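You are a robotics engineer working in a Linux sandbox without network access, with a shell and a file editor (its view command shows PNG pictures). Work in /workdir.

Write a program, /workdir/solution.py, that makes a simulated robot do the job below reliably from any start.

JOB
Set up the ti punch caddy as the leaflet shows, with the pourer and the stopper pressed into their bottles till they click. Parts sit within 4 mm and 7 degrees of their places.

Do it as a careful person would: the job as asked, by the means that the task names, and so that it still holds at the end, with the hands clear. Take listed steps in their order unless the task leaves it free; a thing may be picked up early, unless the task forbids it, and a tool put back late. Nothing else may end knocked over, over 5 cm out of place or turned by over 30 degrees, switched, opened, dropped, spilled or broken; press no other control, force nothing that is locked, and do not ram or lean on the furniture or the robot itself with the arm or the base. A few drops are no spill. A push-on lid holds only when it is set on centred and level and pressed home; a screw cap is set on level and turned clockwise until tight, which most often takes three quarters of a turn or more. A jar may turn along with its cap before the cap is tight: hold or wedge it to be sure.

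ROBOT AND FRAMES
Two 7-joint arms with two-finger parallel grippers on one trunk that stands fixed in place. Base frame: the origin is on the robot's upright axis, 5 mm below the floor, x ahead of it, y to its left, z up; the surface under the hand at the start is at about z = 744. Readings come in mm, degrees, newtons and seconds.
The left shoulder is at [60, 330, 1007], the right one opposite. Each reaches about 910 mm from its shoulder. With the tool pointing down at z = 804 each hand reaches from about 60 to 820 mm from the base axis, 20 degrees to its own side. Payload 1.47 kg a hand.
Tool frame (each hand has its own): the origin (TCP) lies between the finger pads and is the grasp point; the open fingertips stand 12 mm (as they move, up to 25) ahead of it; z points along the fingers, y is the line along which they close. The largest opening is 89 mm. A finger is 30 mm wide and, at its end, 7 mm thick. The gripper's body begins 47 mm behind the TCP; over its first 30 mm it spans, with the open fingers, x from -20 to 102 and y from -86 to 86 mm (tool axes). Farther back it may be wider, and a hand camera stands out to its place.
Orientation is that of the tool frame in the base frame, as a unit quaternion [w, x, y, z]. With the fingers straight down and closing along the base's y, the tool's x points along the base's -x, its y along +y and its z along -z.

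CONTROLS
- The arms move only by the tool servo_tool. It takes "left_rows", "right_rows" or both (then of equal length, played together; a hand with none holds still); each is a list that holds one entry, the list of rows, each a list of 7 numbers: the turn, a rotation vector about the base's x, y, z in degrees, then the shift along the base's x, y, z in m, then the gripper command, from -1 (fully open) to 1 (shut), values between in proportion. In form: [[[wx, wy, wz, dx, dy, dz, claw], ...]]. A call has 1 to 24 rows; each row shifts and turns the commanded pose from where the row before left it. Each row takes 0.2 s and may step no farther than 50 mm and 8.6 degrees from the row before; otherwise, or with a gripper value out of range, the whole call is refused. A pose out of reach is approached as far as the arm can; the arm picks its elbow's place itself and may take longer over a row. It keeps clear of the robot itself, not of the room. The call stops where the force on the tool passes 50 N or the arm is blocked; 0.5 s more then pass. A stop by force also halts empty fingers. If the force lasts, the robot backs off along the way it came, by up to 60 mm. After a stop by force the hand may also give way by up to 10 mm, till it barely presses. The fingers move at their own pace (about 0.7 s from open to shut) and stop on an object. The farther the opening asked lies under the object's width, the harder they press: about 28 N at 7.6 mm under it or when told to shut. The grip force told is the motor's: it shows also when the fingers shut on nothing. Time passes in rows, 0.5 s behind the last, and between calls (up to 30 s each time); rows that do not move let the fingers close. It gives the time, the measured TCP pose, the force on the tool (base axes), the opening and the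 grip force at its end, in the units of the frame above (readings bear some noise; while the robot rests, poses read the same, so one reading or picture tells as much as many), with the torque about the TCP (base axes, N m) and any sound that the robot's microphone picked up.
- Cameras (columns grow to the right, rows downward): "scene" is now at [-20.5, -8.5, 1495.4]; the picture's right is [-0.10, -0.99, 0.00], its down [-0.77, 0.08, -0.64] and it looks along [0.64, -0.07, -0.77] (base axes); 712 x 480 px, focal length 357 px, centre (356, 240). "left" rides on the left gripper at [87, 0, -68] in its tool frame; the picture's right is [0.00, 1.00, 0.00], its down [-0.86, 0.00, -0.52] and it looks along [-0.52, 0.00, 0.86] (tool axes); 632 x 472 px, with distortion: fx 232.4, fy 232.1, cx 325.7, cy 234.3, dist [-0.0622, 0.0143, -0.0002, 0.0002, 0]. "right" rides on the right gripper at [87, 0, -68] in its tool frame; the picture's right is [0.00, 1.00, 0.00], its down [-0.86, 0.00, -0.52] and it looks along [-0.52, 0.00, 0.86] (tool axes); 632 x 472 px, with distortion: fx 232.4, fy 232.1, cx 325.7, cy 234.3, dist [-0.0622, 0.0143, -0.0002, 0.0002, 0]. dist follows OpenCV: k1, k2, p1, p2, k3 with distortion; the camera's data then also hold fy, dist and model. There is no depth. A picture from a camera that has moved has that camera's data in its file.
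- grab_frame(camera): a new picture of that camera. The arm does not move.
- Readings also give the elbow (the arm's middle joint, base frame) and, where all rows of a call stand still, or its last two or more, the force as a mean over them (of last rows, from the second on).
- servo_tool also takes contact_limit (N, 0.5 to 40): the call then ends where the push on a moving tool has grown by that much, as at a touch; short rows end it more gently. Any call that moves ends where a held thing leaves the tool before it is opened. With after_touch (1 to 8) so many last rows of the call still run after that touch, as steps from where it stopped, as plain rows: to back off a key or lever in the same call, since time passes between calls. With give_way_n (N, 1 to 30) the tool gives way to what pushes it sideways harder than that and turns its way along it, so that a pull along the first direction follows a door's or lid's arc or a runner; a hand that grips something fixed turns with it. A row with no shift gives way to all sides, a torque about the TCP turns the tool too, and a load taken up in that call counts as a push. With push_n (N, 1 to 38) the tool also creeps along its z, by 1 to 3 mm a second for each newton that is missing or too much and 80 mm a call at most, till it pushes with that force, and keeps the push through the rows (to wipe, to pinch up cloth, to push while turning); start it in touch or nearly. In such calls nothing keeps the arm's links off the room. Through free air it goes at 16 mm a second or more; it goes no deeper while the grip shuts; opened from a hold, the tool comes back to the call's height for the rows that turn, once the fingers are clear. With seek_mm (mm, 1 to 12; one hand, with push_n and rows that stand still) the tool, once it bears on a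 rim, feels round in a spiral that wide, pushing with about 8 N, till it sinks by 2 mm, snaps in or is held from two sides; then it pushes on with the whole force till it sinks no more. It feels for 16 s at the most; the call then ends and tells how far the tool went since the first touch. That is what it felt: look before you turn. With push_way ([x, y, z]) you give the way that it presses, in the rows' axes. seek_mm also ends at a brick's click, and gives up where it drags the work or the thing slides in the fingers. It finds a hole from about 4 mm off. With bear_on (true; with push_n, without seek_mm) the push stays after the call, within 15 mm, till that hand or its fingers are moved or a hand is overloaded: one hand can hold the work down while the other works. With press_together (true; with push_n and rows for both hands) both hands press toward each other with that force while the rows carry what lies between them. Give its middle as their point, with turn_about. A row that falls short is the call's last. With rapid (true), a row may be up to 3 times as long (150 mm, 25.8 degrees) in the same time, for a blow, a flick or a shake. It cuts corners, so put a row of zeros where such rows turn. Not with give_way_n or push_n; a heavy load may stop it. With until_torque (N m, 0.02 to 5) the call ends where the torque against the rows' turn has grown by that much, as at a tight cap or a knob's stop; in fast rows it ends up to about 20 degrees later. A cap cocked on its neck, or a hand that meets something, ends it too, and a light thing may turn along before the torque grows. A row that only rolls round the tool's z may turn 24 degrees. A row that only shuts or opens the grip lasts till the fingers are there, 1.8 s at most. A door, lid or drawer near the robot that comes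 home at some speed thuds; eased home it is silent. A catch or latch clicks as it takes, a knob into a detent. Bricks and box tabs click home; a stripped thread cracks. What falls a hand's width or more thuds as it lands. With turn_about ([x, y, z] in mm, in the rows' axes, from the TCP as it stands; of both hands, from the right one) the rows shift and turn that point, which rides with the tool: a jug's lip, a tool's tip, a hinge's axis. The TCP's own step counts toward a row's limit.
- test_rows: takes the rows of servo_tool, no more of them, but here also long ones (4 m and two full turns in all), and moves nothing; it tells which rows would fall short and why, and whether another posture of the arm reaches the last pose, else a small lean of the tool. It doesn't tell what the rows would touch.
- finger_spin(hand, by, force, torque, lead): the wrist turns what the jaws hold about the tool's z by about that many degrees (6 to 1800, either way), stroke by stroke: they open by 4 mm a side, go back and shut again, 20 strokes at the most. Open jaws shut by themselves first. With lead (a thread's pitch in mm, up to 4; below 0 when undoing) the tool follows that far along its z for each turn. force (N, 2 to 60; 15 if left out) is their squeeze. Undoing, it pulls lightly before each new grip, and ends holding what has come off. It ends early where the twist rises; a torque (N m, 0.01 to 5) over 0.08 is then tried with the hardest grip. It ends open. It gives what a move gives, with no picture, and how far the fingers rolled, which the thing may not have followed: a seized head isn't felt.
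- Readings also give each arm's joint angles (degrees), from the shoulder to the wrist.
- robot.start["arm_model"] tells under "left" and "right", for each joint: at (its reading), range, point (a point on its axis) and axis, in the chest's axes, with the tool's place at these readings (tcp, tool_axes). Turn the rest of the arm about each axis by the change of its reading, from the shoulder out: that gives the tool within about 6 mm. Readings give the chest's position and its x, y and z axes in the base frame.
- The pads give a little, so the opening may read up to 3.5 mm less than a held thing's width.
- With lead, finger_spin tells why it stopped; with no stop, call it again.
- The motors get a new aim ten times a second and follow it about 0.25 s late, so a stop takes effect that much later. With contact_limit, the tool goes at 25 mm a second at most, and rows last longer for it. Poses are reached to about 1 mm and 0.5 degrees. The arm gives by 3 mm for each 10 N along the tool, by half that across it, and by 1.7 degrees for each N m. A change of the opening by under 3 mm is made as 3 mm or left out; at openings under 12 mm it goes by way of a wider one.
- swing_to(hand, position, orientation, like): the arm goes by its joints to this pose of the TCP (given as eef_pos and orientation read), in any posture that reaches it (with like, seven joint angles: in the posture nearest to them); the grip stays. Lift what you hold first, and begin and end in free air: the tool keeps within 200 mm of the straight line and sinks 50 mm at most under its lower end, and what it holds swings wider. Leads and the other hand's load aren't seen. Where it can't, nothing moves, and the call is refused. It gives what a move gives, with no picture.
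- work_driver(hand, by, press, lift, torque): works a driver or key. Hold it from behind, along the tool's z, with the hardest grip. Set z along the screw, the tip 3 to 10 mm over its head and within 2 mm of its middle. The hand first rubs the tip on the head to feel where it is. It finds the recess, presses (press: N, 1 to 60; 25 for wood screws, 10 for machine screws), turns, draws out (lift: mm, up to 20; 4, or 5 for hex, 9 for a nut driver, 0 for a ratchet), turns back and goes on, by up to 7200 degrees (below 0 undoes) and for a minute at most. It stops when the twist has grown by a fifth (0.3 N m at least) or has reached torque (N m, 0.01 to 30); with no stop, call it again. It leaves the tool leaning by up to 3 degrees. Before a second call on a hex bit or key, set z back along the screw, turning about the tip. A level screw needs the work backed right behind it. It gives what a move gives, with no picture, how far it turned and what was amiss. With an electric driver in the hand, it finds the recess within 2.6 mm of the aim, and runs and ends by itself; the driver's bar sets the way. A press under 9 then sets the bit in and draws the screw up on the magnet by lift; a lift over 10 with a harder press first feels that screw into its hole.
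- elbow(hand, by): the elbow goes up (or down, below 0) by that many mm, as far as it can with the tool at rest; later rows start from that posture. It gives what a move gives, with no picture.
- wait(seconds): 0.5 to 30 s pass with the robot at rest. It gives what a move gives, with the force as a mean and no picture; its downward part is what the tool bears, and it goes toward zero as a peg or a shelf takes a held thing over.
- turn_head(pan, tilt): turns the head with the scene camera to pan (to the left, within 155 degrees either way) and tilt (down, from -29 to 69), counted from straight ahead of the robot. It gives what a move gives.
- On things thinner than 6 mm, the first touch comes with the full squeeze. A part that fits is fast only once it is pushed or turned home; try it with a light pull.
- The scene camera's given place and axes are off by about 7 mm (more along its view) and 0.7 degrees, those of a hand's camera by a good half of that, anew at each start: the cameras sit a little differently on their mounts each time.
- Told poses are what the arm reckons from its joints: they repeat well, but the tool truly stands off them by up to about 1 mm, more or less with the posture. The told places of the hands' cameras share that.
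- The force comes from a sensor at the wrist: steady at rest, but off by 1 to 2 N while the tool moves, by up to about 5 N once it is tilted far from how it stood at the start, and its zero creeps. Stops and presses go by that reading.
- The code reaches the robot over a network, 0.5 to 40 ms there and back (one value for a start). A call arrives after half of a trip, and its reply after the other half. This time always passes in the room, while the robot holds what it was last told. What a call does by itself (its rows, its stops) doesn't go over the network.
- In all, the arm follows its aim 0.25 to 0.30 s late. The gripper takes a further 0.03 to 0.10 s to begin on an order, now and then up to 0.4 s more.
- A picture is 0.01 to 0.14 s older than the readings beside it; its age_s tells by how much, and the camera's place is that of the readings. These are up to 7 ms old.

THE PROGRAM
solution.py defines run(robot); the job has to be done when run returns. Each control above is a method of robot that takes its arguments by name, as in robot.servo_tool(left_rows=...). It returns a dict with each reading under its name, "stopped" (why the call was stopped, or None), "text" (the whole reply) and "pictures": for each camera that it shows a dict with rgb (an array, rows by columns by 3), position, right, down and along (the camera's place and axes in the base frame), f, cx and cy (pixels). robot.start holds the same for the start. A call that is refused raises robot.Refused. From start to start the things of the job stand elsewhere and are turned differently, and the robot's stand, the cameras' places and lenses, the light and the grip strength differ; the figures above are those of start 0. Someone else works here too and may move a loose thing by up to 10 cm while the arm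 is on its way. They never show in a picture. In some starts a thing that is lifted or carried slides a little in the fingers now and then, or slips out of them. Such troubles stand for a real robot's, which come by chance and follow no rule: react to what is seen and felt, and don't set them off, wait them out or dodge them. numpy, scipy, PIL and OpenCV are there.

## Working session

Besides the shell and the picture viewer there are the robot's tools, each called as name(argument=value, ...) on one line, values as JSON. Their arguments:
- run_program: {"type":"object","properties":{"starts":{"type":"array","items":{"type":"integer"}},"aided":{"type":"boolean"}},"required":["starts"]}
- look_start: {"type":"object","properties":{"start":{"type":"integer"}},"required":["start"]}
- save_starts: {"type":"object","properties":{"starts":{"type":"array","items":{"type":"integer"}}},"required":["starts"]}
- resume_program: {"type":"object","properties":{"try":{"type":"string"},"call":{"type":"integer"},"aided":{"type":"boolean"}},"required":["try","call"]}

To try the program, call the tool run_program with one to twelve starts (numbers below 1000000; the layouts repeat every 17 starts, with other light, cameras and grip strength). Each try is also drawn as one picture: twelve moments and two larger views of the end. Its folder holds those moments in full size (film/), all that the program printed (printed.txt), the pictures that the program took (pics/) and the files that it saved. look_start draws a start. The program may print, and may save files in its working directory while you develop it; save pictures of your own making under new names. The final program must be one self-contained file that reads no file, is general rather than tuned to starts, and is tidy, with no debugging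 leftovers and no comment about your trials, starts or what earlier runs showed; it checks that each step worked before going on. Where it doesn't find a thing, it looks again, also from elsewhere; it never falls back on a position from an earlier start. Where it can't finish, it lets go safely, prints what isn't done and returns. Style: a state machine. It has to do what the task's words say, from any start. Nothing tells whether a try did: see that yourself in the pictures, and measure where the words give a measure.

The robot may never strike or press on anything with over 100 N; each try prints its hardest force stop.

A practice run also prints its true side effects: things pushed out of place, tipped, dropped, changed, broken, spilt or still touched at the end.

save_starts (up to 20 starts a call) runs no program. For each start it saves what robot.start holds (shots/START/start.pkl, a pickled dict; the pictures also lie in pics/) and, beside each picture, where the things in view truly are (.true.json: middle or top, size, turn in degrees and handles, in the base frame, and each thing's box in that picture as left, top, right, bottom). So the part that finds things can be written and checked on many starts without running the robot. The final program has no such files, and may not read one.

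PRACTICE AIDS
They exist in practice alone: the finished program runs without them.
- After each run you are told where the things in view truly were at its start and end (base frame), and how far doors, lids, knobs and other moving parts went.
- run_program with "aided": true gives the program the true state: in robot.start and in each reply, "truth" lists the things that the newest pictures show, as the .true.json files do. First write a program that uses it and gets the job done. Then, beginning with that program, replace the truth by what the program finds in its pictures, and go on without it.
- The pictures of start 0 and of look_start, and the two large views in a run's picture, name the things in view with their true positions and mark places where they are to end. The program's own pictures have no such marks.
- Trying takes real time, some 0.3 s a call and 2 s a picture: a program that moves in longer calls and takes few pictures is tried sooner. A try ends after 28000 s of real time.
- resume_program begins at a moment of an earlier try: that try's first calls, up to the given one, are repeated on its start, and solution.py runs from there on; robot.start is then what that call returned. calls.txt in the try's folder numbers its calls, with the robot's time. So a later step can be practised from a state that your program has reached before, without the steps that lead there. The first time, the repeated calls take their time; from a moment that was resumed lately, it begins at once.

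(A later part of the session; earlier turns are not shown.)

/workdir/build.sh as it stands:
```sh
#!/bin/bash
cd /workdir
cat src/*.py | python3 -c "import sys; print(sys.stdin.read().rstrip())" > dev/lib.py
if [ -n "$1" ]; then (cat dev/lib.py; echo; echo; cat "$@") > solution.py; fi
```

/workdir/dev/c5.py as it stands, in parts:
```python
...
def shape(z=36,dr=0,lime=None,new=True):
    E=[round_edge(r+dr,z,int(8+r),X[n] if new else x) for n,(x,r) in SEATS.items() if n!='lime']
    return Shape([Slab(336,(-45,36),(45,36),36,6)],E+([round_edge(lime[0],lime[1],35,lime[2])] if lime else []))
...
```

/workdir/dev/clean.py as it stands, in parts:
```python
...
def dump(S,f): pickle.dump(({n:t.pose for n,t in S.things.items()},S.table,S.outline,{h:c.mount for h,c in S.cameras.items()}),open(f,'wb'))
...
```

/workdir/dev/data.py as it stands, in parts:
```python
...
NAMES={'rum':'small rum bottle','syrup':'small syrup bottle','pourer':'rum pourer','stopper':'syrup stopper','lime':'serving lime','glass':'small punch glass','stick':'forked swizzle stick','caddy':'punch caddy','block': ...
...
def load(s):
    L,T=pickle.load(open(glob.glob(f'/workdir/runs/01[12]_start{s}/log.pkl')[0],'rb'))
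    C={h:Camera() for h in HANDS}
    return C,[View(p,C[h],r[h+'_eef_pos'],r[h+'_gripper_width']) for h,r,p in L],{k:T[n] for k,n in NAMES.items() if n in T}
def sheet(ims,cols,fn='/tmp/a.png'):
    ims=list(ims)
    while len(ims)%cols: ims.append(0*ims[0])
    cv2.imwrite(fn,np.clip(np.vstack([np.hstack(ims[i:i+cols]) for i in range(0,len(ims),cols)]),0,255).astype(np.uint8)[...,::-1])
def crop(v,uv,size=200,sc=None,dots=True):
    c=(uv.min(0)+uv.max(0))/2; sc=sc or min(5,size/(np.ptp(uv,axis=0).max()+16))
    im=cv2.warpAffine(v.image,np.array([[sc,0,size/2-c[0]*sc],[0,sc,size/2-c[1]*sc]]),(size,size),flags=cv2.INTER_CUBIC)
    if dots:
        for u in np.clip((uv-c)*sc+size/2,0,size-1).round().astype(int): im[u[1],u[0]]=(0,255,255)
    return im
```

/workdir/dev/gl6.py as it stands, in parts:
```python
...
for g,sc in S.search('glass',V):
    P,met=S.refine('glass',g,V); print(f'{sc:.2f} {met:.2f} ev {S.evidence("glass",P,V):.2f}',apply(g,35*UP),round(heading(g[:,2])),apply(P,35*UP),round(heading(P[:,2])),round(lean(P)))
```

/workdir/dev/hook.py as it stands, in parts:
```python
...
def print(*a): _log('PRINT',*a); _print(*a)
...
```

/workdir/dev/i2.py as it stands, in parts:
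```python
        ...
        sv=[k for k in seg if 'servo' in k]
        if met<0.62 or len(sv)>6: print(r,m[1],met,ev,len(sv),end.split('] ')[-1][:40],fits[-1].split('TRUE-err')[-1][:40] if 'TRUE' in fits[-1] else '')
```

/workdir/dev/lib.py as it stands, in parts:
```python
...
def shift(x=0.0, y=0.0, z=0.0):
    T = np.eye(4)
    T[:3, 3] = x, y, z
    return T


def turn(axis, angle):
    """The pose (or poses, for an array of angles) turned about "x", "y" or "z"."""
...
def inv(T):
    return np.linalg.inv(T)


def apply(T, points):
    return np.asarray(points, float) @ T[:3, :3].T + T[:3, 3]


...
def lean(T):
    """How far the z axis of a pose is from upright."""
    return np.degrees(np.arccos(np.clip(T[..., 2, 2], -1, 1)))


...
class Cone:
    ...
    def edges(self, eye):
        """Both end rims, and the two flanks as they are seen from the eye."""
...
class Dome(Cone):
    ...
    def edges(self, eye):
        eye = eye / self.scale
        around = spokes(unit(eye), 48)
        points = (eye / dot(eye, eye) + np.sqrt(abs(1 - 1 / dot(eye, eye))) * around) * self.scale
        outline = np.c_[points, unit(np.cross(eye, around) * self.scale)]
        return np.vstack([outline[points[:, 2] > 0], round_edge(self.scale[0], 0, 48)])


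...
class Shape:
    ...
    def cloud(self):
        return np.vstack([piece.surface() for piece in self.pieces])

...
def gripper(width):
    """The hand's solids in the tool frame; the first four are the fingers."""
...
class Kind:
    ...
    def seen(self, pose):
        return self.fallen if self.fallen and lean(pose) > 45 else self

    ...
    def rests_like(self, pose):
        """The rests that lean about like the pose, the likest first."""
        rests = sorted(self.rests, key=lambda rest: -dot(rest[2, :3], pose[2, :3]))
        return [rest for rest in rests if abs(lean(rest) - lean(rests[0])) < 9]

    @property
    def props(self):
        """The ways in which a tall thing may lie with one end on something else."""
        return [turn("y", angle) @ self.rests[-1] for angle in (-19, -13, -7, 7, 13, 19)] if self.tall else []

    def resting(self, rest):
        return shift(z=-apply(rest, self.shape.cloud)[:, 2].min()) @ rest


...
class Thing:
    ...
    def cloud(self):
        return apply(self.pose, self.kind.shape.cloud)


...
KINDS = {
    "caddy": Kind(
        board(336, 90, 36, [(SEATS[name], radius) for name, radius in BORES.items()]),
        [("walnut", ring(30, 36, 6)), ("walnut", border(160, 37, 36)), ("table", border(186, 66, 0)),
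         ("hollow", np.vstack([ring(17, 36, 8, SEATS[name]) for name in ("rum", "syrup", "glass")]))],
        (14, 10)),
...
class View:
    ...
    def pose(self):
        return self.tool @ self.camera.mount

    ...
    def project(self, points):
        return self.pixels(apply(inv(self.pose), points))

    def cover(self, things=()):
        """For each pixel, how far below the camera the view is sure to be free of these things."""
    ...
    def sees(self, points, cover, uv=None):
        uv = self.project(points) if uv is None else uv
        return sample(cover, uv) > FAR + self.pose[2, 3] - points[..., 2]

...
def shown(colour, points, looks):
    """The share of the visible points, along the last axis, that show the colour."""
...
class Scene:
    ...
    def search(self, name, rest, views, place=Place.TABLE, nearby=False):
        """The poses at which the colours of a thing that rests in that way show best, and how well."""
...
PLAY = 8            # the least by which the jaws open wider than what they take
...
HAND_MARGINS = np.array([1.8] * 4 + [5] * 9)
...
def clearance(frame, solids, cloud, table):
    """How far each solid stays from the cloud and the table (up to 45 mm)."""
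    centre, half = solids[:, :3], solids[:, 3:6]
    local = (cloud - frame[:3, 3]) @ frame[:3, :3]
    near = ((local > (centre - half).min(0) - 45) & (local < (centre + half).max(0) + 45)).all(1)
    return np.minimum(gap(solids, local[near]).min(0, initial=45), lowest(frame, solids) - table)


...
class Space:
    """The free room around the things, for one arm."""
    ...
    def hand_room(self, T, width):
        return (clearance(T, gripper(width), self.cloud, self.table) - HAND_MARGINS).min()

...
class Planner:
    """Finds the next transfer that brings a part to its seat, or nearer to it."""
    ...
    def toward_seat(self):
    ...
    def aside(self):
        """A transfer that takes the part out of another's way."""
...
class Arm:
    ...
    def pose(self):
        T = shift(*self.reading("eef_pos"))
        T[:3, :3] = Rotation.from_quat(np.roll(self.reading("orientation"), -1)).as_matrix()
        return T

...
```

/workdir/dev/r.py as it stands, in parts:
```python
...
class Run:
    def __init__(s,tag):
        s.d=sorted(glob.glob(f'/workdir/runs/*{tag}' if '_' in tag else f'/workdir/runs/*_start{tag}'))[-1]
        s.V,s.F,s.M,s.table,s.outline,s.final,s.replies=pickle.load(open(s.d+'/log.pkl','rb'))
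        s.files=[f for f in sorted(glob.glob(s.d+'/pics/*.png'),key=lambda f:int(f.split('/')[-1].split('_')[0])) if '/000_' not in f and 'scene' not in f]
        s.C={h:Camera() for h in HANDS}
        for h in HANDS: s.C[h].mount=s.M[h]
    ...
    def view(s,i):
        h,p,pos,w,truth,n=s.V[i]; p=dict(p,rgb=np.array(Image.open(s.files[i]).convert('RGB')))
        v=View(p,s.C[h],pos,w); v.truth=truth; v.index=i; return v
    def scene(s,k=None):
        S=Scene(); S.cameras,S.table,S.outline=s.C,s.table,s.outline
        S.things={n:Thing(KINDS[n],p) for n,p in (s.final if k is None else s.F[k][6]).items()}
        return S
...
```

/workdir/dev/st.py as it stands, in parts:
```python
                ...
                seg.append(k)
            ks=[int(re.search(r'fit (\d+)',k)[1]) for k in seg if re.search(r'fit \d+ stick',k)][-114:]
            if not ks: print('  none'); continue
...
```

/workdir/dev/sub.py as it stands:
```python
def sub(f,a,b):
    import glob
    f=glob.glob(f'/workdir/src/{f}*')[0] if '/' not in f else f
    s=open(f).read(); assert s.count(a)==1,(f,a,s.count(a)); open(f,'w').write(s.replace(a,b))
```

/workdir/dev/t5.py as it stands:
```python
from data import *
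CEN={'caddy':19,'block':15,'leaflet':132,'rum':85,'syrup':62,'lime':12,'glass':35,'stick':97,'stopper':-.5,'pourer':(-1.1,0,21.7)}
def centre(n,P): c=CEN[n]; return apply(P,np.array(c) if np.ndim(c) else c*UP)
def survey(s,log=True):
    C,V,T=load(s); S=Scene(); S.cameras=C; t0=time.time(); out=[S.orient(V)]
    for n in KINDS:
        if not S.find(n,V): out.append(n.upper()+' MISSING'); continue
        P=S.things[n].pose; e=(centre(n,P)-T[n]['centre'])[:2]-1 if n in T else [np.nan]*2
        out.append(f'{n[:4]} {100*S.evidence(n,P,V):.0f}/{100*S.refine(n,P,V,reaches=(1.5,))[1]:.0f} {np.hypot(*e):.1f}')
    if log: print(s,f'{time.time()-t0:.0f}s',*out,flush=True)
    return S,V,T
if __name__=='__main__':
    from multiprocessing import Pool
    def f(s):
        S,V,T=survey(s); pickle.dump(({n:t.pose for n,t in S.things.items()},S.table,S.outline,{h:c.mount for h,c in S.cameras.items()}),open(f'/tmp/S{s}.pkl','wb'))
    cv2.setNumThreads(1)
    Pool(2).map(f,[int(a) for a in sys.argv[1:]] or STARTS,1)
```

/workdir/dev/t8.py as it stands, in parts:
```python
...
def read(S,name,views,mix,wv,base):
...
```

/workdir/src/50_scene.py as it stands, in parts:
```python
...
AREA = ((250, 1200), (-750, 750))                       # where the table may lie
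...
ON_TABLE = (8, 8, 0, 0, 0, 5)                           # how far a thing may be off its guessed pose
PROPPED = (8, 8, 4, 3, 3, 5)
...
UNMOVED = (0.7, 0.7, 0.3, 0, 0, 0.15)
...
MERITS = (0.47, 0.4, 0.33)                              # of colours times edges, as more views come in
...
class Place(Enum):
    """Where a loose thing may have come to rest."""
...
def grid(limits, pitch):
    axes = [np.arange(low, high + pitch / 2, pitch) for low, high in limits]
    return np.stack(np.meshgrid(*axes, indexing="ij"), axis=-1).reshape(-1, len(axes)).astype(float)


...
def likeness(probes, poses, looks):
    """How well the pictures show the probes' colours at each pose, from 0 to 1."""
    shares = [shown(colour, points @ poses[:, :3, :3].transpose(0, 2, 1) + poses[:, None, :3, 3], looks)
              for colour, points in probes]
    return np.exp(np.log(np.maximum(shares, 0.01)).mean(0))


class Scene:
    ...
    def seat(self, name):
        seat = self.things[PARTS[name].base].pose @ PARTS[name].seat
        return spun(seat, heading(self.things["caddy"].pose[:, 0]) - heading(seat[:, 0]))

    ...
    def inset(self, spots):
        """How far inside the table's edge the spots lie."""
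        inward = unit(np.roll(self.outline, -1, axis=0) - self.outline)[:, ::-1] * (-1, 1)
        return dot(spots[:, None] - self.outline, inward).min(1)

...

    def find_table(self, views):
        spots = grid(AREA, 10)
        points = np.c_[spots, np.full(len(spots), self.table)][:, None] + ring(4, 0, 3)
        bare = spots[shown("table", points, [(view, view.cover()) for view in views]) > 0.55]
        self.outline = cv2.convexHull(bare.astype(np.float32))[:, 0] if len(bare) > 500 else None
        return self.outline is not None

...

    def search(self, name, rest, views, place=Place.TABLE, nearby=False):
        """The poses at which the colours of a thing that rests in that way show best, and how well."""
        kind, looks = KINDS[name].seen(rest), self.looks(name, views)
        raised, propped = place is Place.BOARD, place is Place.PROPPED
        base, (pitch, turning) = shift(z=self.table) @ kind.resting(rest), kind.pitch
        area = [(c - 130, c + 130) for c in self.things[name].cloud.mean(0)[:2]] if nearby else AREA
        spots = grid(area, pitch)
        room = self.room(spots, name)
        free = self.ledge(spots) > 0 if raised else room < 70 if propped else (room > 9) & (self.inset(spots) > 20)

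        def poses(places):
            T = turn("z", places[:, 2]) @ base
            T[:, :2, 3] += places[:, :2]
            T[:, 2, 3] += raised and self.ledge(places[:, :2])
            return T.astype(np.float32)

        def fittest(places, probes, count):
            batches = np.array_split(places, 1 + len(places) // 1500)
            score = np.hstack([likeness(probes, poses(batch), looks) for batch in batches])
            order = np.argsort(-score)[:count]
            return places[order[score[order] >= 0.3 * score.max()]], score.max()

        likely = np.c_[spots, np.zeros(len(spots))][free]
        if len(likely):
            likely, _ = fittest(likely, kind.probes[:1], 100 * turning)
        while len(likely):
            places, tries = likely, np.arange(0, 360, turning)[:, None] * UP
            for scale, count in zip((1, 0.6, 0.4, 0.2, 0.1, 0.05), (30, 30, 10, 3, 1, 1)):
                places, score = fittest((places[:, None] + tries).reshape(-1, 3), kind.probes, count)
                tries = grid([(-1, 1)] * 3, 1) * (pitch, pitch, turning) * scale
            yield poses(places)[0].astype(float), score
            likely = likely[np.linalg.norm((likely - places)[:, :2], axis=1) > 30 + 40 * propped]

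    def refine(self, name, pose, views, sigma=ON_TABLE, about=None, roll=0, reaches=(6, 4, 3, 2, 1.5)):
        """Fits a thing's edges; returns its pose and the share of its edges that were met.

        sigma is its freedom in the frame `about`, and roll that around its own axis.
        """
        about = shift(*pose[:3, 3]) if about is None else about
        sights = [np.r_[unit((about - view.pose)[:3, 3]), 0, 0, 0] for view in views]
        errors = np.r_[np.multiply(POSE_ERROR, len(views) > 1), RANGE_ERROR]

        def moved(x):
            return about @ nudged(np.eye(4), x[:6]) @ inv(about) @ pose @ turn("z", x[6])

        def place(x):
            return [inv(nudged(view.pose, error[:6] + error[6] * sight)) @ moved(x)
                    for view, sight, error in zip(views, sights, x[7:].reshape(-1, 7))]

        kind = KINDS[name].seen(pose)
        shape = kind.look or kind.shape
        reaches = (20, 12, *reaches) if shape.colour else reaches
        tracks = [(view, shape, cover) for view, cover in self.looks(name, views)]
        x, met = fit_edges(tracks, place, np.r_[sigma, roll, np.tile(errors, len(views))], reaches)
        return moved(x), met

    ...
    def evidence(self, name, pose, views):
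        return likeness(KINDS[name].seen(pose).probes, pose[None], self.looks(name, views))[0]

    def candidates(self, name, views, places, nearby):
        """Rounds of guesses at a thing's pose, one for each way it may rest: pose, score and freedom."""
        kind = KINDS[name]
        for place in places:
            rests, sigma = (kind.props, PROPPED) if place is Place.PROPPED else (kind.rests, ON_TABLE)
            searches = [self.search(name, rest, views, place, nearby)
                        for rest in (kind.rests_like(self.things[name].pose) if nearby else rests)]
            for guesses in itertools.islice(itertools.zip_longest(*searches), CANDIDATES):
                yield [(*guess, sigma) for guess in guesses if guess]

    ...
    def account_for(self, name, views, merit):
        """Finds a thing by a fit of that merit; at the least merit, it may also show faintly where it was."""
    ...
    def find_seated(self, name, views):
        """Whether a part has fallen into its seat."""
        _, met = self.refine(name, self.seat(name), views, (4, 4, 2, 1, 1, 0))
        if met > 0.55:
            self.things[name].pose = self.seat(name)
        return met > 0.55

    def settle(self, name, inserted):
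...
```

View /tmp/a.png

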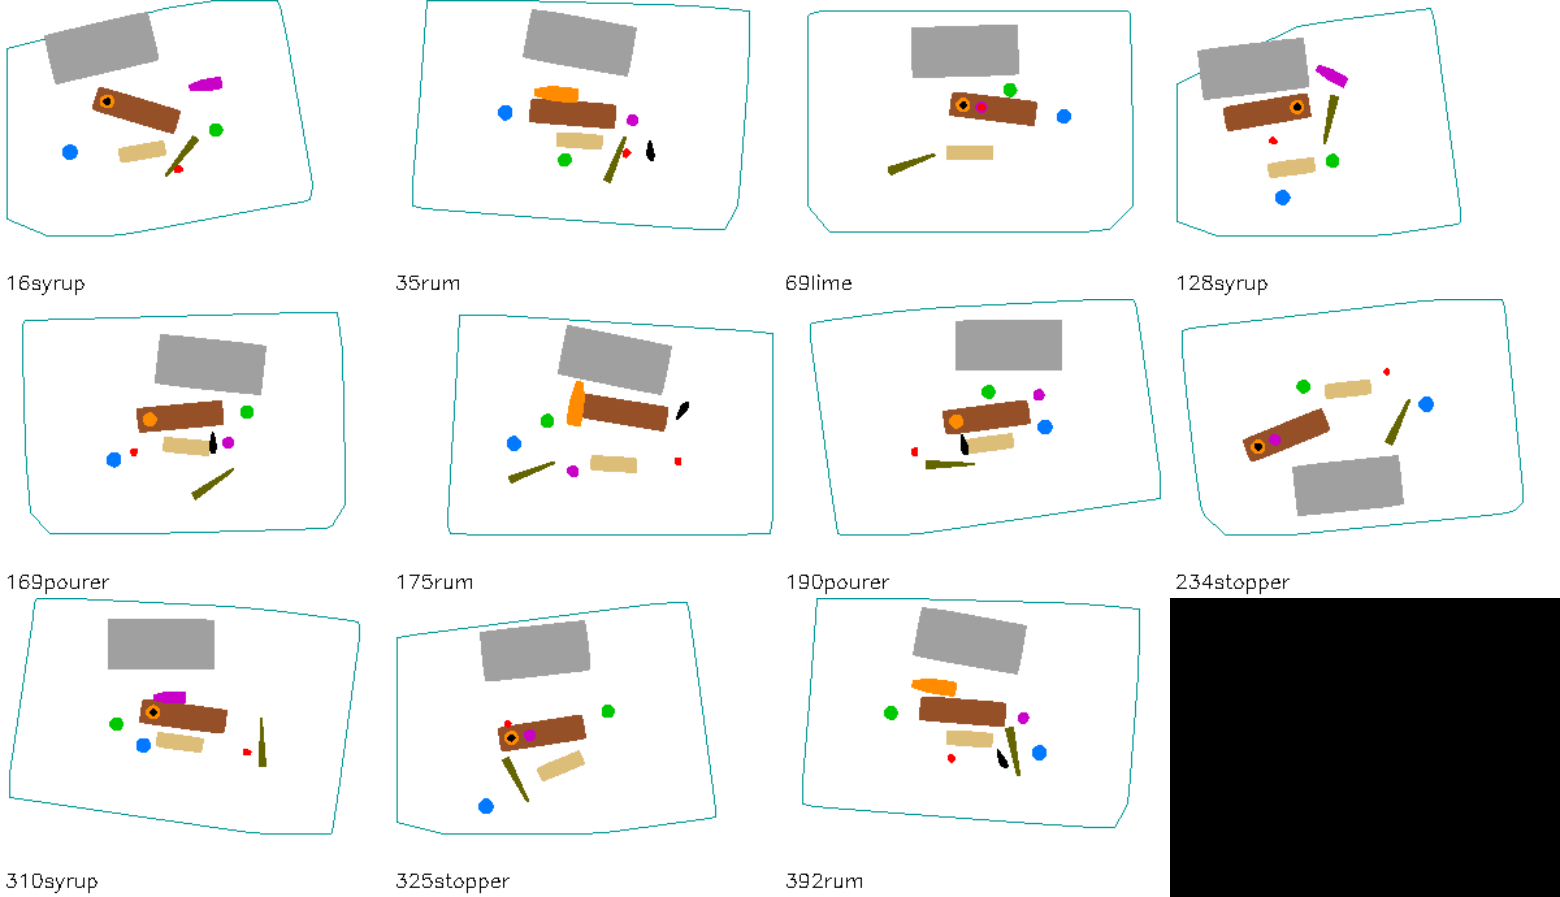

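```bash
cd /workdir && PYTHONPATH=dev python3 - <<'E'
from sub import sub
sub('60','''PLAY = 8            # the least by which the jaws open wider than what they take
''','''PLAY = 8            # by which the jaws should open wider than what they take
LEEWAY = 3          # how much of its margins a hand may give up where a part cannot be had otherwise
''')
sub('60','''    def __init__(self, scene, arm, without=()):
        self.arm, self.kin, self.table = arm, arm.kinematics, scene.table
''','''    def __init__(self, scene, arm, without=(), leeway=0):
        self.arm, self.kin, self.table, self.leeway = arm, arm.kinematics, scene.table, leeway
''')
sub('60','''        return (clearance(T, gripper(width), self.cloud, self.table) - HAND_MARGINS).min()
''','''        return (clearance(T, gripper(width), self.cloud, self.table + self.leeway) - HAND_MARGINS).min() + self.leeway
''')
sub('60','''        return width + next((play for play in (2 * PLAY, 1.5 * PLAY)
                             if self.hand_room(shift(z=2) @ T, width + play) > 0.5), PLAY)''','''        return width + next((play for play, room in ((2 * PLAY, 0.5), (1.5 * PLAY, 0.5), (PLAY, -1))
                             if self.hand_room(shift(z=2) @ T, width + play) > room), PLAY - LEEWAY)''')
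sub('60','''spurned=(), without=()):''','''spurned=(), without=(), leeway=0):''')
sub('60','''Space(scene, arm, [name, *without]) for arm in arms}''','''Space(scene, arm, [name, *without], leeway) for arm in arms}''')
sub('60','''(4, -11.5), (2.5, 12.5)''','''(4, -11.5), (2.5, 12.5), (1.5, 0)''')
sub('60','''                transfer = Planner(scene, arms, other, spurned).aside()
    return transfer
''','''                transfer = Planner(scene, arms, other, spurned).aside()
    return transfer or Planner(scene, arms, name, spurned, leeway=LEEWAY).toward_seat()
''')
E
./build.sh; cd dev; export OMP_NUM_THREADS=1 OPENBLAS_NUM_THREADS=1; (python3 fall.py 16 35 69 128 169 175 190 234 310 325 392 > /tmp/fall2.txt 2>&1 &) ; python3 - <<'E'
from r import *
for s,n in ((2,'pourer'),(3,'rum'),(4,'glass'),(5,'syrup'),(5,'stopper'),(6,'stopper'),(7,'syrup'),(12,'pourer')):
    R=Run(f'047_start{s}'); t=[v[4][NAMES[n]] for v in R.V if NAMES[n] in v[4]][-1]
    print(s,n,{k:t[k] for k in t if k not in('name','box')},round(R.table),R.final[n][:3,3],len(R.V))
E
cat sv.py; sleep 200; cat /tmp/fall2.txt
```

```text
2 pourer {'centre': [917.0, 141.0, 742.0], 'size': [28.0, 26.0, 80.0], 'yaw': 113.0, 'tilt': 90, 'foot_top_z': [724.0, 761.0]} 730 [943.3  153.79 742.51] 66
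3 rum {'centre': [609.0, 143.0, 767.0], 'size': [52.0, 52.0, 170.0], 'yaw': -2.0, 'tilt': 90, 'foot_top_z': [730.0, 804.0]} 742 [609.37 227.1  767.44] 52
4 glass {'centre': [761.0, 31.0, 793.0], 'size': [56.0, 56.0, 70.0], 'yaw': -105.0, 'tilt': 53, 'foot_top_z': [741.0, 846.0]} 731 [739.93  61.24 808.54] 163
5 syrup {'centre': [661.0, 136.0, 780.0], 'size': [42.0, 42.0, 125.0], 'yaw': -146.0, 'tilt': 113, 'foot_top_z': [733.0, 828.0]} 746 [696.76  92.09 804.99] 155
5 stopper {'centre': [576.0, -177.0, 758.0], 'size': [24.0, 24.0, 29.0], 'yaw': -119.0, 'tilt': 90, 'foot_top_z': [741.0, 775.0]} 746 [625.64 181.53 754.31] 155
6 stopper {'centre': [579.0, -53.0, 784.0], 'size': [24.0, 24.0, 29.0], 'yaw': 103.0, 'tilt': 45, 'foot_top_z': [765.0, 803.0]} 741 [584.12 -52.02 791.23] 142
7 syrup {'centre': [800.0, 71.0, 773.0], 'size': [42.0, 42.0, 125.0], 'yaw': -22.0, 'tilt': 122, 'foot_top_z': [718.0, 827.0]} 731 [ 886.5  -254.96  747.35] 154
12 pourer {'centre': [516.0, 23.0, 772.0], 'size': [28.0, 26.0, 80.0], 'yaw': 48.0, 'tilt': 50, 'foot_top_z': [732.0, 811.0]} 742 [492.31   5.02 824.47] 60
from r import *
from t5 import centre
TAGS=[str(s) for s in STARTS]+[d.split('/')[-2] for d in sorted(glob.glob('/workdir/runs/*/log.pkl')) if int(d.split('/')[-2][:3])>=33]
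def get(tag,n=8):
    if '_' not in tag: return load(int(tag))
    R=Run(tag); V=[R.view(i) for i in range(n if tag<'034' else 10)]; T={}
    for v in V: T.update({k:v.truth[x] for k,x in NAMES.items() if x in v.truth})
    for c in R.C.values(): c.mount=c.told
    return R.C,V,T
def known(tag):
    C,V,T=get(tag); P,tb,ol,M=pickle.load(open(f'/tmp/K{tag}.pkl','rb')); S=Scene(); S.cameras=C; S.table=tb; S.outline=ol
    for h in HANDS: C[h].mount=M[h]
    S.things={n:Thing(KINDS[n],p) for n,p in P.items()}
    return S,V,T
def survey(tag):
    C,V,T=get(tag); S=Scene(); S.cameras=C; t0=time.time(); out=[S.orient(V)]
    for n in KINDS:
        if not S.find(n,V,0.47): out.append(n.upper()+' MISSING'); continue
        P=S.things[n].pose; e=(centre(n,P)-T[n]['centre'])[:2]-1 if n in T else [np.nan]*2
        out.append(f'{n[:3]} {100*S.evidence(n,P,V):.0f}/{100*S.refine(n,P,V,reaches=(1.5,))[1]:.0f}'+(f' ERR{np.hypot(*e):.0f}' if np.hypot(*e)>(4 if n!='leaflet' else 30) else ''))
    print(tag[-3:],f'{time.time()-t0:.0f}s',*out,flush=True)
    return S,V,T
def f(tag):
    S,V,T=survey(tag)
    if 'syrup' not in S.things: S.things['syrup']=Thing(KINDS['syrup'],S.refine('syrup',shift(*T['syrup']['centre'][:2],S.table),V)[0])
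    pickle.dump(({n:t.pose for n,t in S.things.items()},S.table,S.outline,{h:c.mount for h,c in S.cameras.items()}),open(f'/tmp/K{tag}.pkl','wb'))
if __name__=='__main__':
    from multiprocessing import Pool
    cv2.setNumThreads(1)
    Pool(2).map(f,[t for t in TAGS if len(sys.argv)<2 or any(t==a or t.endswith('start'+a) or t.startswith(a+'_') for a in sys.argv[1:])],1)
BAD 35 rum [821. 119.] lean 90 5s  NONE
ok  69 lime [ 836. -141.] lean 0 1s  R0/w51/r0>0
ok  16 syrup [855. -38.] lean 90 6s  R15/w42/r34>90 L7/w42/r0>0
ok  128 syrup [896. 136.] lean 90 18s  MOVE stick L0/w7/r0>87 L15/w42/r34>90 L5/w42/r0>0
ok  169 pourer [608. -71.] lean 90 18s  R14/w6.4/r18>90 R4/w25.6/r0>0
ok  190 pourer [600.  41.] lean 90 19s  L10/w25.6/r18>90 R0/w25.6/r0>0
BAD 175 rum [782.  32.] lean 90 46s  NONE
BAD 310 syrup [799. 107.] lean 90 4s  NONE
ok  325 stopper [692. 307.] lean 180 11s  L11/w12/r0>115 R2/w23.6/r0>0
BAD 392 rum [843. 169.] lean 90 4s  NONE
BAD 234 stopper [904. -87.] lean 180 88s  NONE
```

```bash
cd /workdir; f=runs/047_start5/log.txt; n=$(grep -n "practice syrup" $f | cut -d: -f1); tail -n +$n $f | grep -E "find (stopper|syrup)|fit [0-9]+ (stopper|syrup)|PRINT|SURVEY" | sed -e 's/  */ /g' -e 's/TRUE-err/E/' -e 's/ d \[[^]]*\]//' | cut -c1-150 | head -60
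```

```text
[425 659s] PRINT carry: practice syrup [741. 80. 846.] 2
[425 659s] SURVEY syrup
[457 691s] fit 393 syrup [93, 94, 95] met 0.17 ev 0.30 E [ 82.3 -40.6 45.4] yaw 51 tilt 2/113
[457 691s] fit 394 syrup [93, 94, 95] met 0.03 ev 0.55 E [-130. -736.1 28. ] yaw -70 tilt 0/113
[457 691s] fit 395 syrup [93, 94, 95] met 0.35 ev 0.85 E [ 6.2 2.4 -13.6] yaw -79 tilt 90/113
[457 691s] fit 396 syrup [93, 94, 95] met 0.30 ev 0.83 E [ 5. 0. -13.6] yaw 94 tilt 90/113
[457 691s] fit 397 syrup [93, 94, 95] met 0.36 ev 0.83 E [ 6.8 1.1 -13.6] yaw 102 tilt 90/113
[457 691s] fit 398 syrup [93, 94, 95] met 0.22 ev 0.42 E [ -0.1 11.5 -13.6] yaw -100 tilt 90/113
[457 691s] fit 399 syrup [93, 94, 95] met 0.21 ev 0.45 E [ -6.4 4.4 -13.6] yaw -65 tilt 90/113
[457 691s] fit 400 syrup [93, 94, 95] met 0.03 ev 0.55 E [-152.8 -734.1 28. ] yaw -70 tilt 0/113
[457 691s] fit 401 syrup [93, 94, 95] met 0.24 ev 0.78 E [ 5.9 -2.9 -13.6] yaw 91 tilt 90/113
[457 691s] fit 402 syrup [93, 94, 95] met 0.26 ev 0.77 E [ 3.8 -3.6 -13.6] yaw -96 tilt 90/113
[457 691s] fit 403 syrup [93, 94, 95] met 0.28 ev 0.67 E [ 8.7 1.9 -13.6] yaw 115 tilt 90/113
[457 691s] fit 404 syrup [93, 94, 95] met 0.22 ev 0.66 E [ -3.3 -6.7 -13.6] yaw -106 tilt 90/113
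[457 691s] fit 405 syrup [93, 94, 95] met 0.27 ev 0.67 E [ 8.8 2.2 -13.6] yaw 116 tilt 90/113
[457 691s] fit 406 syrup [93, 94, 95] met 0.03 ev 0.53 E [-114.6 -712.4 28. ] yaw -70 tilt 0/113
[457 691s] fit 407 syrup [93, 94, 95] met 0.35 ev 0.83 E [ 6.9 0.9 -13.6] yaw 102 tilt 90/113
[457 691s] fit 408 syrup [93, 94, 95] met 0.34 ev 0.85 E [ 5.8 0.7 -13.6] yaw 95 tilt 90/113
[457 691s] fit 409 syrup [93, 94, 95] met 0.34 ev 0.84 E [ 6. -1.3 -13.6] yaw 99 tilt 90/113
[457 691s] fit 410 syrup [93, 94, 95] met 0.20 ev 0.57 E [ 7.9 -4.4 -13.6] yaw 76 tilt 90/113
[457 691s] fit 411 syrup [93, 94, 95] met 0.20 ev 0.33 E [ 21.2 -14. -13.6] yaw 119 tilt 90/113
[457 691s] fit 412 syrup [93, 94, 95] met 0.04 ev 0.52 E [ -87.7 -710.9 28. ] yaw 146 tilt 0/113
[457 691s] fit 413 syrup [93, 94, 95] met 0.24 ev 0.77 E [ 4.1 -3.9 -13.6] yaw 84 tilt 90/113
[457 691s] fit 414 syrup [93, 94, 95] met 0.21 ev 0.68 E [ -1.9 -4. -13.6] yaw 76 tilt 90/113
[457 691s] fit 415 syrup [93, 94, 95] met 0.24 ev 0.78 E [ 5.5 -3.7 -13.6] yaw 92 tilt 90/113
[457 691s] fit 416 syrup [93, 94, 95] met 0.21 ev 0.66 E [ -3.7 -6.8 -13.6] yaw -107 tilt 90/113
[457 691s] fit 417 syrup [93, 94, 95] met 0.25 ev 0.66 E [ 8.5 0.9 -13.6] yaw 114 tilt 90/113
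[457 691s] fit 418 syrup [93, 94, 95] met 0.12 ev 0.69 E [99.4 64.2 22.4] yaw -18 tilt 90/113
[457 691s] fit 419 syrup [93, 94, 95] met 0.10 ev 0.70 E [98.9 60. 22.4] yaw 165 tilt 90/113
[457 691s] fit 420 syrup [93, 94, 95] met 0.17 ev 0.44 E [75.8 36.4 22.4] yaw -169 tilt 90/113
[457 691s] fit 421 syrup [93, 94, 95] met 0.20 ev 0.56 E [104.9 66.2 22.4] yaw 135 tilt 90/113
[457 691s] fit 422 syrup [93, 94, 95] met 0.10 ev 0.74 E [92.8 57.3 22.4] yaw -1 tilt 90/113
[457 691s] fit 423 syrup [93, 94, 95] met 0.17 ev 0.59 E [ -48. -146.8 15.4] yaw 56 tilt 90/113
[457 691s] fit 424 syrup [93, 94, 95] met 0.23 ev 0.62 E [ -30.6 -148. 15.4] yaw 47 tilt 90/113
[457 691s] fit 425 syrup [93, 94, 95] met 0.11 ev 0.71 E [ -41.4 -151.7 15.4] yaw 65 tilt 90/113
[457 691s] fit 426 syrup [93, 94, 95] met 0.13 ev 0.67 E [ -34.4 -150.4 15.4] yaw 40 tilt 90/113
[457 691s] fit 427 syrup [93, 94, 95] met 0.09 ev 0.63 E [ -46.2 -149.5 15.4] yaw 80 tilt 90/113
[457 691s] fit 428 syrup [93, 94, 95] met 0.18 ev 0.66 E [ -35.5 -147.7 15.4] yaw -124 tilt 90/113
[457 691s] fit 429 syrup [93, 94, 95] met 0.23 ev 0.62 E [ -30.7 -147.9 15.4] yaw 47 tilt 90/113
[457 691s] fit 430 syrup [93, 94, 95] met 0.10 ev 0.72 E [ -40.8 -146.4 15.4] yaw 65 tilt 90/113
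[457 691s] fit 431 syrup [93, 94, 95] met 0.12 ev 0.66 E [ -34.7 -147.3 15.4] yaw -140 tilt 90/113
[457 691s] fit 432 syrup [93, 94, 95] met 0.09 ev 0.69 E [ -41.8 -147. 15.4] yaw -109 tilt 90/113
[457 691s] fit 433 syrup [93, 94, 95] met 0.16 ev 0.66 E [ -33.5 -112.2 15.4] yaw -125 tilt 90/113
[457 691s] fit 434 syrup [93, 94, 95] met 0.22 ev 0.60 E [ -27.7 -114.4 15.4] yaw 47 tilt 90/113
[457 691s] fit 435 syrup [93, 94, 95] met 0.10 ev 0.67 E [ -38.6 -113.9 15.4] yaw -117 tilt 90/113
[457 691s] fit 436 syrup [93, 94, 95] met 0.22 ev 0.60 E [ -27.9 -120.2 15.4] yaw 47 tilt 90/113
[457 691s] fit 437 syrup [93, 94, 95] met 0.11 ev 0.63 E [ -44.9 -121.8 15.4] yaw -108 tilt 90/113
[457 691s] fit 438 syrup [93, 94, 95] met 0.13 ev 0.69 E [ -37.1 -145.5 7.2] yaw 57 tilt 94/113
[457 691s] fit 439 syrup [93, 94, 95] met 0.26 ev 0.68 E [ -33.9 -148.5 21. ] yaw -127 tilt 77/113
[457 691s] fit 440 syrup [93, 94, 95] met 0.13 ev 0.69 E [ -40.8 -147.9 13.7] yaw -105 tilt 66/113
[457 691s] fit 441 syrup [93, 94, 95] met 0.47 ev 0.46 E [ -18.9 -150. -11. ] yaw -136 tilt 85/113
[457 691s] fit 442 syrup [93, 94, 95] met 0.11 ev 0.71 E [ -41.8 -148.1 5.1] yaw -99 tilt 68/113
[457 691s] fit 443 syrup [93, 94, 95] met 0.22 ev 0.60 E [ -33.6 -146.3 21.2] yaw 56 tilt 81/113
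[457 691s] fit 444 syrup [93, 94, 95] met 0.13 ev 0.66 E [ -38.6 -143.9 2.6] yaw -136 tilt 99/113
[457 691s] fit 445 syrup [93, 94, 95] met 0.21 ev 0.62 E [ -26.1 -127.1 6.7] yaw -123 tilt 93/113
[457 691s] fit 446 syrup [93, 94, 95] met 0.16 ev 0.66 E [ -37.4 -144.4 7.6] yaw -137 tilt 97/113
[457 691s] fit 447 syrup [93, 94, 95] met 0.13 ev 0.46 E [ -21.4 -132.7 18.5] yaw 72 tilt 77/113
[457 691s] fit 448 syrup [93, 94, 95] met 0.29 ev 0.76 E [ 1.8 3.7 -2.1] yaw 94 tilt 91/113
[457 691s] fit 449 syrup [93, 94, 95] met 0.33 ev 0.77 E [ 1.2 1.7 -2.8] yaw 101 tilt 91/113
[457 691s] fit 450 syrup [93, 94, 95] met 0.30 ev 0.58 E [-0.4 3.7 1.1] yaw 104 tilt 92/113
```

```bash
cd /workdir; f=runs/047_start5/log.txt; n=$(grep -n "practice syrup" $f | cut -d: -f1); tail -n +$n $f | grep -E "find (stopper|syrup)|fit [0-9]+ stopper.*met 0.[5-9]|PRINT|SURVEY" | sed -e 's/  */ /g' -e 's/TRUE-err/E/' -e 's/ d \[[^]]*\]//' | cut -c1-130 | head -30
```

```text
[425 659s] PRINT carry: practice syrup [741. 80. 846.] 2
[425 659s] SURVEY syrup
[457 691s] find syrup False {}
[457 691s] fit 561 stopper [93, 94, 95] met 0.86 ev 0.85 E [-0.4 0.7 -0.7] yaw -88 tilt 90/90
[457 691s] find stopper True {}
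[487 750s] find syrup True {}
[487 750s] fit 747 stopper [103, 104, 105] met 0.58 ev 0.27 E [ 47.9 346.8 -2.4] yaw 24 tilt 112/90
[503 803s] PRINT plan: no way found to set the syrup
[503 803s] SURVEY syrup
[536 840s] find syrup False {}
[536 840s] fit 959 stopper [116, 117, 118] met 0.51 ev 0.27 E [ 47.9 347.3 -2.3] yaw 24 tilt 112/90
[536 840s] fit 960 stopper [116, 117, 118] met 0.85 ev 0.84 E [-0.2 0.9 -0.7] yaw -88 tilt 90/90
[536 840s] find stopper True {}
[566 898s] find syrup True {}
[566 898s] fit 1146 stopper [126, 127, 128] met 0.57 ev 0.26 E [ 47.8 347.1 -2.3] yaw 23 tilt 113/90
[580 944s] PRINT plan: no way found to set the syrup
[580 944s] SURVEY syrup
[611 980s] find syrup False {}
[611 980s] fit 1358 stopper [139, 140, 141] met 0.60 ev 0.26 E [ 48.9 346.7 -4.5] yaw 23 tilt 112/90
[641 1038s] find syrup True {}
[641 1038s] fit 1544 stopper [149, 150, 151] met 0.67 ev 0.28 E [ 48.9 346.6 -4. ] yaw 23 tilt 114/90
[660 1095s] PRINT Not done: the syrup is not in its seat; the stopper is not in its seat; the lime is not in its seat; the glass i
[660 1095s] PRINT time 1095 calls 660 pics 155 cpu 1579
```

```bash
cd /workdir/dev; cat > odd.py <<'E'
# surveys after a drop: which parts rest in an unusual way
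from r import *
import re
def surveys(tag):
    R=Run(tag); L=open(R.d+'/log.txt').read().split('\n'); out=[]
    for i,l in enumerate(L):
        m=re.match(r'\[(\d+) .*\] SURVEY (\w+)',l)
        if m and m[2]!='None':
            k=next((j for j,v in enumerate(R.V) if v[5]>int(m[1])),None)
            f=next((int(re.search(r'fit (\d+)',x)[1]) for x in L[i:] if '  fit ' in x),None)
            end=next((int(re.match(r'\[(\d+)',x)[1]) for x in L[i+1:] if re.search(r'\] [A-Z]{4,} ',x) and 'PRINT' not in x),9999)
            if k is not None and f is not None: out.append((m[2],[j for j in range(k,len(R.V)) if R.V[j][5]<=end],f))
    return R,out
if __name__=='__main__':
    cases=[]
    for d in sorted(glob.glob('/workdir/runs/*/log.pkl')):
        tag=d.split('/')[-2]
        if int(tag[:3])<int(sys.argv[1]): continue
        try: R,ss=surveys(tag)
        except Exception as e: continue
        last=None
        for n,vs,f in ss:
            t=[R.V[j][4][NAMES[n]] for j in vs if NAMES[n] in R.V[j][4]]
            if t and len(vs)>=8 and (last is None or last[0]!=n or np.abs(np.subtract(t[-1]['centre'],last[1])).max()>4):
                t=t[-1]; last=n,t['centre']; z=t['centre'][2]-R.table
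                usual=dict(rum=((0,85),(90,26)),syrup=((0,62),(90,21)),glass=((0,35),(84,24.5)),pourer=((90,12),),stopper=((90,12),(180,14.5)),lime=((0,12),),stick=((87,8),))[n]
                odd=not any(abs(t['tilt']-a)<4 and abs(z-h)<4 for a,h in usual)
                cases.append((tag,n,vs,f,t,odd))
                if odd: print(len(cases)-1,tag,n,len(vs),f,t['centre'][:2],round(z),t['tilt'])
    print(len(cases)); pickle.dump(cases,open('/tmp/cases.pkl','wb'))
E
python3 odd.py 28
```

```text
4 033_start102 pourer 8 414 [618.0, 379.0] 206 0
6 033_start116 lime 8 195 [706.0, -58.0] 47 7
8 035_start124 rum 10 39 [609.0, 160.0] 34 83
13 036_start50 lime 10 808 [657.0, 295.0] 46 0
15 041_start101 lime 10 323 [655.0, 293.0] 45 0
18 041_start377 lime 10 247 [675.0, 38.0] 49 7
19 042_start102 lime 10 56 [638.0, 237.0] 45 0
21 042_start102 lime 10 250 [636.0, 238.0] 47 6
23 042_start377 lime 10 140 [673.0, 36.0] 46 0
29 043_start384 lime 10 691 [725.0, -70.0] 46 0
35 047_start11 lime 10 395 [700.0, 118.0] 51 0
39 047_start12 pourer 28 100 [516.0, 23.0] 30 50
48 047_start4 lime 10 537 [739.0, 112.0] 47 0
49 047_start4 glass 28 591 [761.0, 31.0] 62 53
54 047_start5 syrup 20 386 [661.0, 136.0] 34 113
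58 047_start6 stopper 20 328 [579.0, -53.0] 43 45
59 047_start7 rum 20 39 [692.0, 236.0] 57 66
61 047_start7 syrup 20 921 [800.0, 71.0] 42 122
62
```

```bash
cd /workdir && PYTHONPATH=dev python3 - <<'E'
from sub import sub
s=open('src/50_scene.py').read()
a=s.index('    def search(self'); b=s.index('    def refine(')
s=s[:a]+'''    def search(self, name, rest, views, place=Place.TABLE, nearby=False):
        """The poses at which the colours of a thing that rests in that way show best, and how well."""
        kind, looks = KINDS[name].seen(rest), self.looks(name, views)
        (pitch, turning), propped = kind.pitch, place is Place.PROPPED
        steps = np.array([pitch, pitch, 8 * propped, turning, kind.sloping * propped])
        area = [(c - 130, c + 130) for c in self.things[name].cloud.mean(0)[:2]] if nearby else AREA
        spots = self.spots(name, place, grid(area, pitch))

        def poses(places):
            T = turn("z", places[:, 3]) @ turn("y", places[:, 4]) @ rest
            T[:, :3, 3] += places[:, :3] + (kind.resting(rest) - rest)[:3, 3]
            return T.astype(np.float32)

        def fittest(places, probes, count):
            batches = np.array_split(places, 1 + len(places) // 1500)
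            score = np.hstack([likeness(probes, poses(batch), looks) for batch in batches])
            order = np.argsort(-score)[:count]
            return places[order[score[order] >= 0.3 * score.max()]], score.max()

        likely = np.c_[spots, np.zeros((len(spots), 2))]
        if len(likely):
            likely, _ = fittest(likely, kind.probes[:1], 100 * turning)
        while len(likely):
            places = likely
            tries = grid([(0, 0)] * 3 + [(0, 360 // turning - 1), (-3 * propped, 3 * propped)], 1) * steps
            for scale, count in zip((1, 0.6, 0.4, 0.2, 0.1, 0.05), (30, 30, 10, 3, 1, 1)):
                places, score = fittest((places[:, None] + tries).reshape(-1, 5), kind.probes, count)
                tries = np.unique(grid([(-1, 1)] * 5, 1) * steps, axis=0) * scale
            yield poses(places)[0].astype(float), score
            likely = likely[np.linalg.norm((likely - places)[:, :2], axis=1) > 30 + 40 * propped]

'''+s[b:]
open('src/50_scene.py','w').write(s)
sub('50','''    def find_table(self, views):''','''    def spots(self, name, place, spots):
        """Those of the spots at which a thing may rest in that place, each with its height."""
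        room, ledge, level = self.room(spots, name), self.ledge(spots), np.full(len(spots), self.table)
        if place is Place.TABLE:
            return np.c_[spots, level][(room > 9) & (self.inset(spots) > 20)]
        if place is Place.BOARD:
            return np.c_[spots, level + ledge][ledge > 0]
        beside = cKDTree(spots[ledge > 0]).query(spots)[0] < 70
        return np.vstack([np.c_[spots, level + rise][beside] for rise in (6, 20, 34)])

    def find_table(self, views):''')
sub('50','''        for place in places:
            rests, sigma = (kind.props, PROPPED) if place is Place.PROPPED else (kind.rests, ON_TABLE)
            searches = [self.search(name, rest, views, place, nearby)
                        for rest in (kind.rests_like(self.things[name].pose) if nearby else rests)]
''','''        rests = kind.rests_like(self.things[name].pose) if nearby else kind.rests
        for place in places:
            sigma = PROPPED if place is Place.PROPPED else ON_TABLE
            searches = [self.search(name, rest, views, place, nearby)
                        for rest in rests if sigma is ON_TABLE or 45 < lean(rest) < 135]
''')
sub('35','''    def props(self):
        """The ways in which a tall thing may lie with one end on something else."""
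        return [turn("y", angle) @ self.rests[-1] for angle in (-19, -13, -7, 7, 13, 19)] if self.tall else []
''','''    def sloping(self):
        """The step in which slopes are tried, where it lies with one end on something else."""
        return min(1300 / np.ptp(self.shape.cloud[:, 2]), 22)
''')
sub('50','''        """Whether a part has fallen into its seat."""
        _, met = self.refine(name, self.seat(name), views, (4, 4, 2, 1, 1, 0))
        if met > 0.55:
            self.things[name].pose = self.seat(name)
        return met > 0.55
''','''        """Whether a part has left its spot and fallen into its seat."""
        there = (self.refine(name, self.things[name].pose, views, UNMOVED)[1] < 0.55
                 and self.refine(name, self.seat(name), views, (4, 4, 2, 1, 1, 0))[1] > 0.55)
        if there:
            self.things[name].pose = self.seat(name)
        return there
''')
E
./build.sh; cd dev; cat > odd2.py <<'E'
from r import *
from t5 import centre
C=pickle.load(open('/tmp/cases.pkl','rb'))
def f(i):
    tag,n,vs,k,t,odd=C[i]; R=Run(tag); S=R.scene(k); t0=time.time(); m=10 if len(vs)!=8 else 8
    for rnd,merit in zip((m,2*m,99),MERITS):
        V=[R.view(j) for j in vs[:rnd]]; ok=S.account_for(n,V,merit)
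        if ok: break
    P=S.things[n].pose; e=centre(n,P)-t['centre']; good=ok and np.abs(e).max()<5 and abs(lean(P)-t['tilt'])<8
    print('ok ' if good else 'BAD',i,tag,n,'odd' if odd else '',bool(ok),len(V),e.round(1),f"tilt {lean(P):.0f}/{t['tilt']} ev {S.evidence(n,P,V):.2f} met {S.refine(n,P,V,reaches=(1.5,))[1]:.2f} {time.time()-t0:.0f}s",flush=True)
if __name__=='__main__':
    from multiprocessing import Pool
    cv2.setNumThreads(1)
    Pool(2).map(f,[int(a) for a in sys.argv[1:]] or range(len(C)),1)
E
export OMP_NUM_THREADS=1 OPENBLAS_NUM_THREADS=1; timeout 575 python3 odd2.py 8 39 54 58 59 61
```

```text
BAD 39 047_start12 pourer odd True 10 [ -6.5  -0.1 -13.6] tilt 31/50 ev 0.72 met 0.58 53s
BAD 8 035_start124 rum odd True 10 [-0.4 -0.5 -8.4] tilt 90/83 ev 0.78 met 0.38 178s
BAD 58 047_start6 stopper odd True 10 [10.1  8.3  5.1] tilt 90/45 ev 0.95 met 0.55 5s
ok  54 047_start5 syrup odd True 20 [3.9 2.2 0.5] tilt 112/113 ev 0.66 met 0.40 200s
BAD 59 047_start7 rum odd False 20 [  3.8  18.6 121.9] tilt 0/66 ev 0.30 met 0.15 364s
```

```bash
cd /workdir/dev; cat > odd3.py <<'E'
from r import *
from t5 import centre
C=pickle.load(open('/tmp/cases.pkl','rb'))
def case(i,m=10):
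    tag,n,vs,k,t,odd=C[i]; R=Run(tag); return R.scene(k),n,[R.view(j) for j in vs[:m]],t
def true_pose(S,n,V,t):
    best=None
    for h in range(0,360,3):
        for rest in KINDS[n].rests:
            if not 45<lean(rest)<135: continue
            P=turn('z',h)@turn('y',t['tilt']-lean(rest))@rest; P=shift(*(np.add(t['centre'],(.7,.7,0))-centre(n,P)))@P
            best=(best or [])+[P]
    K=KINDS[n].fallen or KINDS[n]; sc=likeness(K.probes,np.array(best),S.looks(n,V)); return best[sc.argmax()],sc.max()
def show(S,n,V,P,k=4,size=250):
    K=KINDS[n].seen(P); out=[]; c=centre(n,P)
    for v in sorted([v for v in V if v.sees(c[None],v.cover())[0]],key=lambda v:np.linalg.norm(v.pose[:3,3]-c))[:k]:
        W=apply(P,(K.look or K.shape).edges(apply(inv(P),v.pose[:3,3]))[:,:3]); out.append(crop(v,v.project(W),size))
    return out+[0*out[0]]*(k-len(out))
if __name__=='__main__':
    ims=[]
    for i in map(int,sys.argv[1:]):
        S,n,V,t=case(i); P,sc=true_pose(S,n,V,t); Q,met=S.refine(n,P,V,PROPPED)
        K=KINDS[n].seen(P); print(i,n,f'{sc:.2f}',[f'{c}:{shown(c,apply(P,p),S.looks(n,V)):.2f}' for c,p in K.probes],f'met {met:.2f}',(centre(n,Q)-t['centre']).round(1),lean(Q).round(),t['tilt']); ims+=show(S,n,V,Q,3)
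    sheet(ims,6)
E
python3 odd3.py 8 54 59 61 39 58 49; python3 - <<'E'
import pickle
for i,c in enumerate(pickle.load(open('/tmp/cases.pkl','rb'))):
    if c[1] in('rum','syrup','glass') and c[4]['tilt']>40: print(i,c[0],c[1],end='; ')
E
```

```text
8 rum 0.90 ['not table:0.91', 'warm:0.80', 'warm:0.95', 'not warm:1.00', 'table:0.91', 'table:0.85'] met 0.26 [ 4.  -5.2 -1.2] 94.0 83
54 syrup 0.67 ['not table:0.77', 'warm:0.47', 'warm:0.55', 'not warm:0.87', 'table:0.60', 'table:0.91'] met 0.25 [ 4.6 -1.8 -3.6] 126.0 113
59 rum 0.79 ['not table:1.00', 'warm:0.99', 'warm:0.99', 'not warm:0.77', 'table:0.49', 'table:0.68'] met 0.53 [ 2.   0.4 -1.8] 65.0 66
61 syrup 0.59 ['not table:1.00', 'warm:1.00', 'warm:0.57', 'not warm:0.37', 'table:0.32', 'table:0.64'] met 0.54 [ 2.2 -0.1 -1.2] 122.0 122
39 pourer 0.59 ['black:0.53', 'black:0.69', 'steel:0.41', 'not black:0.82'] met 0.67 [ 3.5 -0.2 -2.6] 51.0 50
58 stopper 0.87 ['red:1.00', 'red:1.00', 'cork:0.66'] met 0.92 [ 0.6  0.2 -2.2] 42.0 45
49 glass 0.74 ['gilt:0.80', 'gilt:0.76', 'haze:0.72', 'not haze:0.68'] met 0.75 [ 0.8  0.3 -2. ] 53.0 53
7 035_start120 rum; 8 035_start124 rum; 9 035_start135 rum; 30 047_start11 rum; 38 047_start12 rum; 40 047_start2 rum; 42 047_start3 rum; 43 047_start4 rum; 49 047_start4 glass; 50 047_start5 rum; 54 047_start5 syrup; 55 047_start6 rum; 59 047_start7 rum; 61 047_start7 syrup; 
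```

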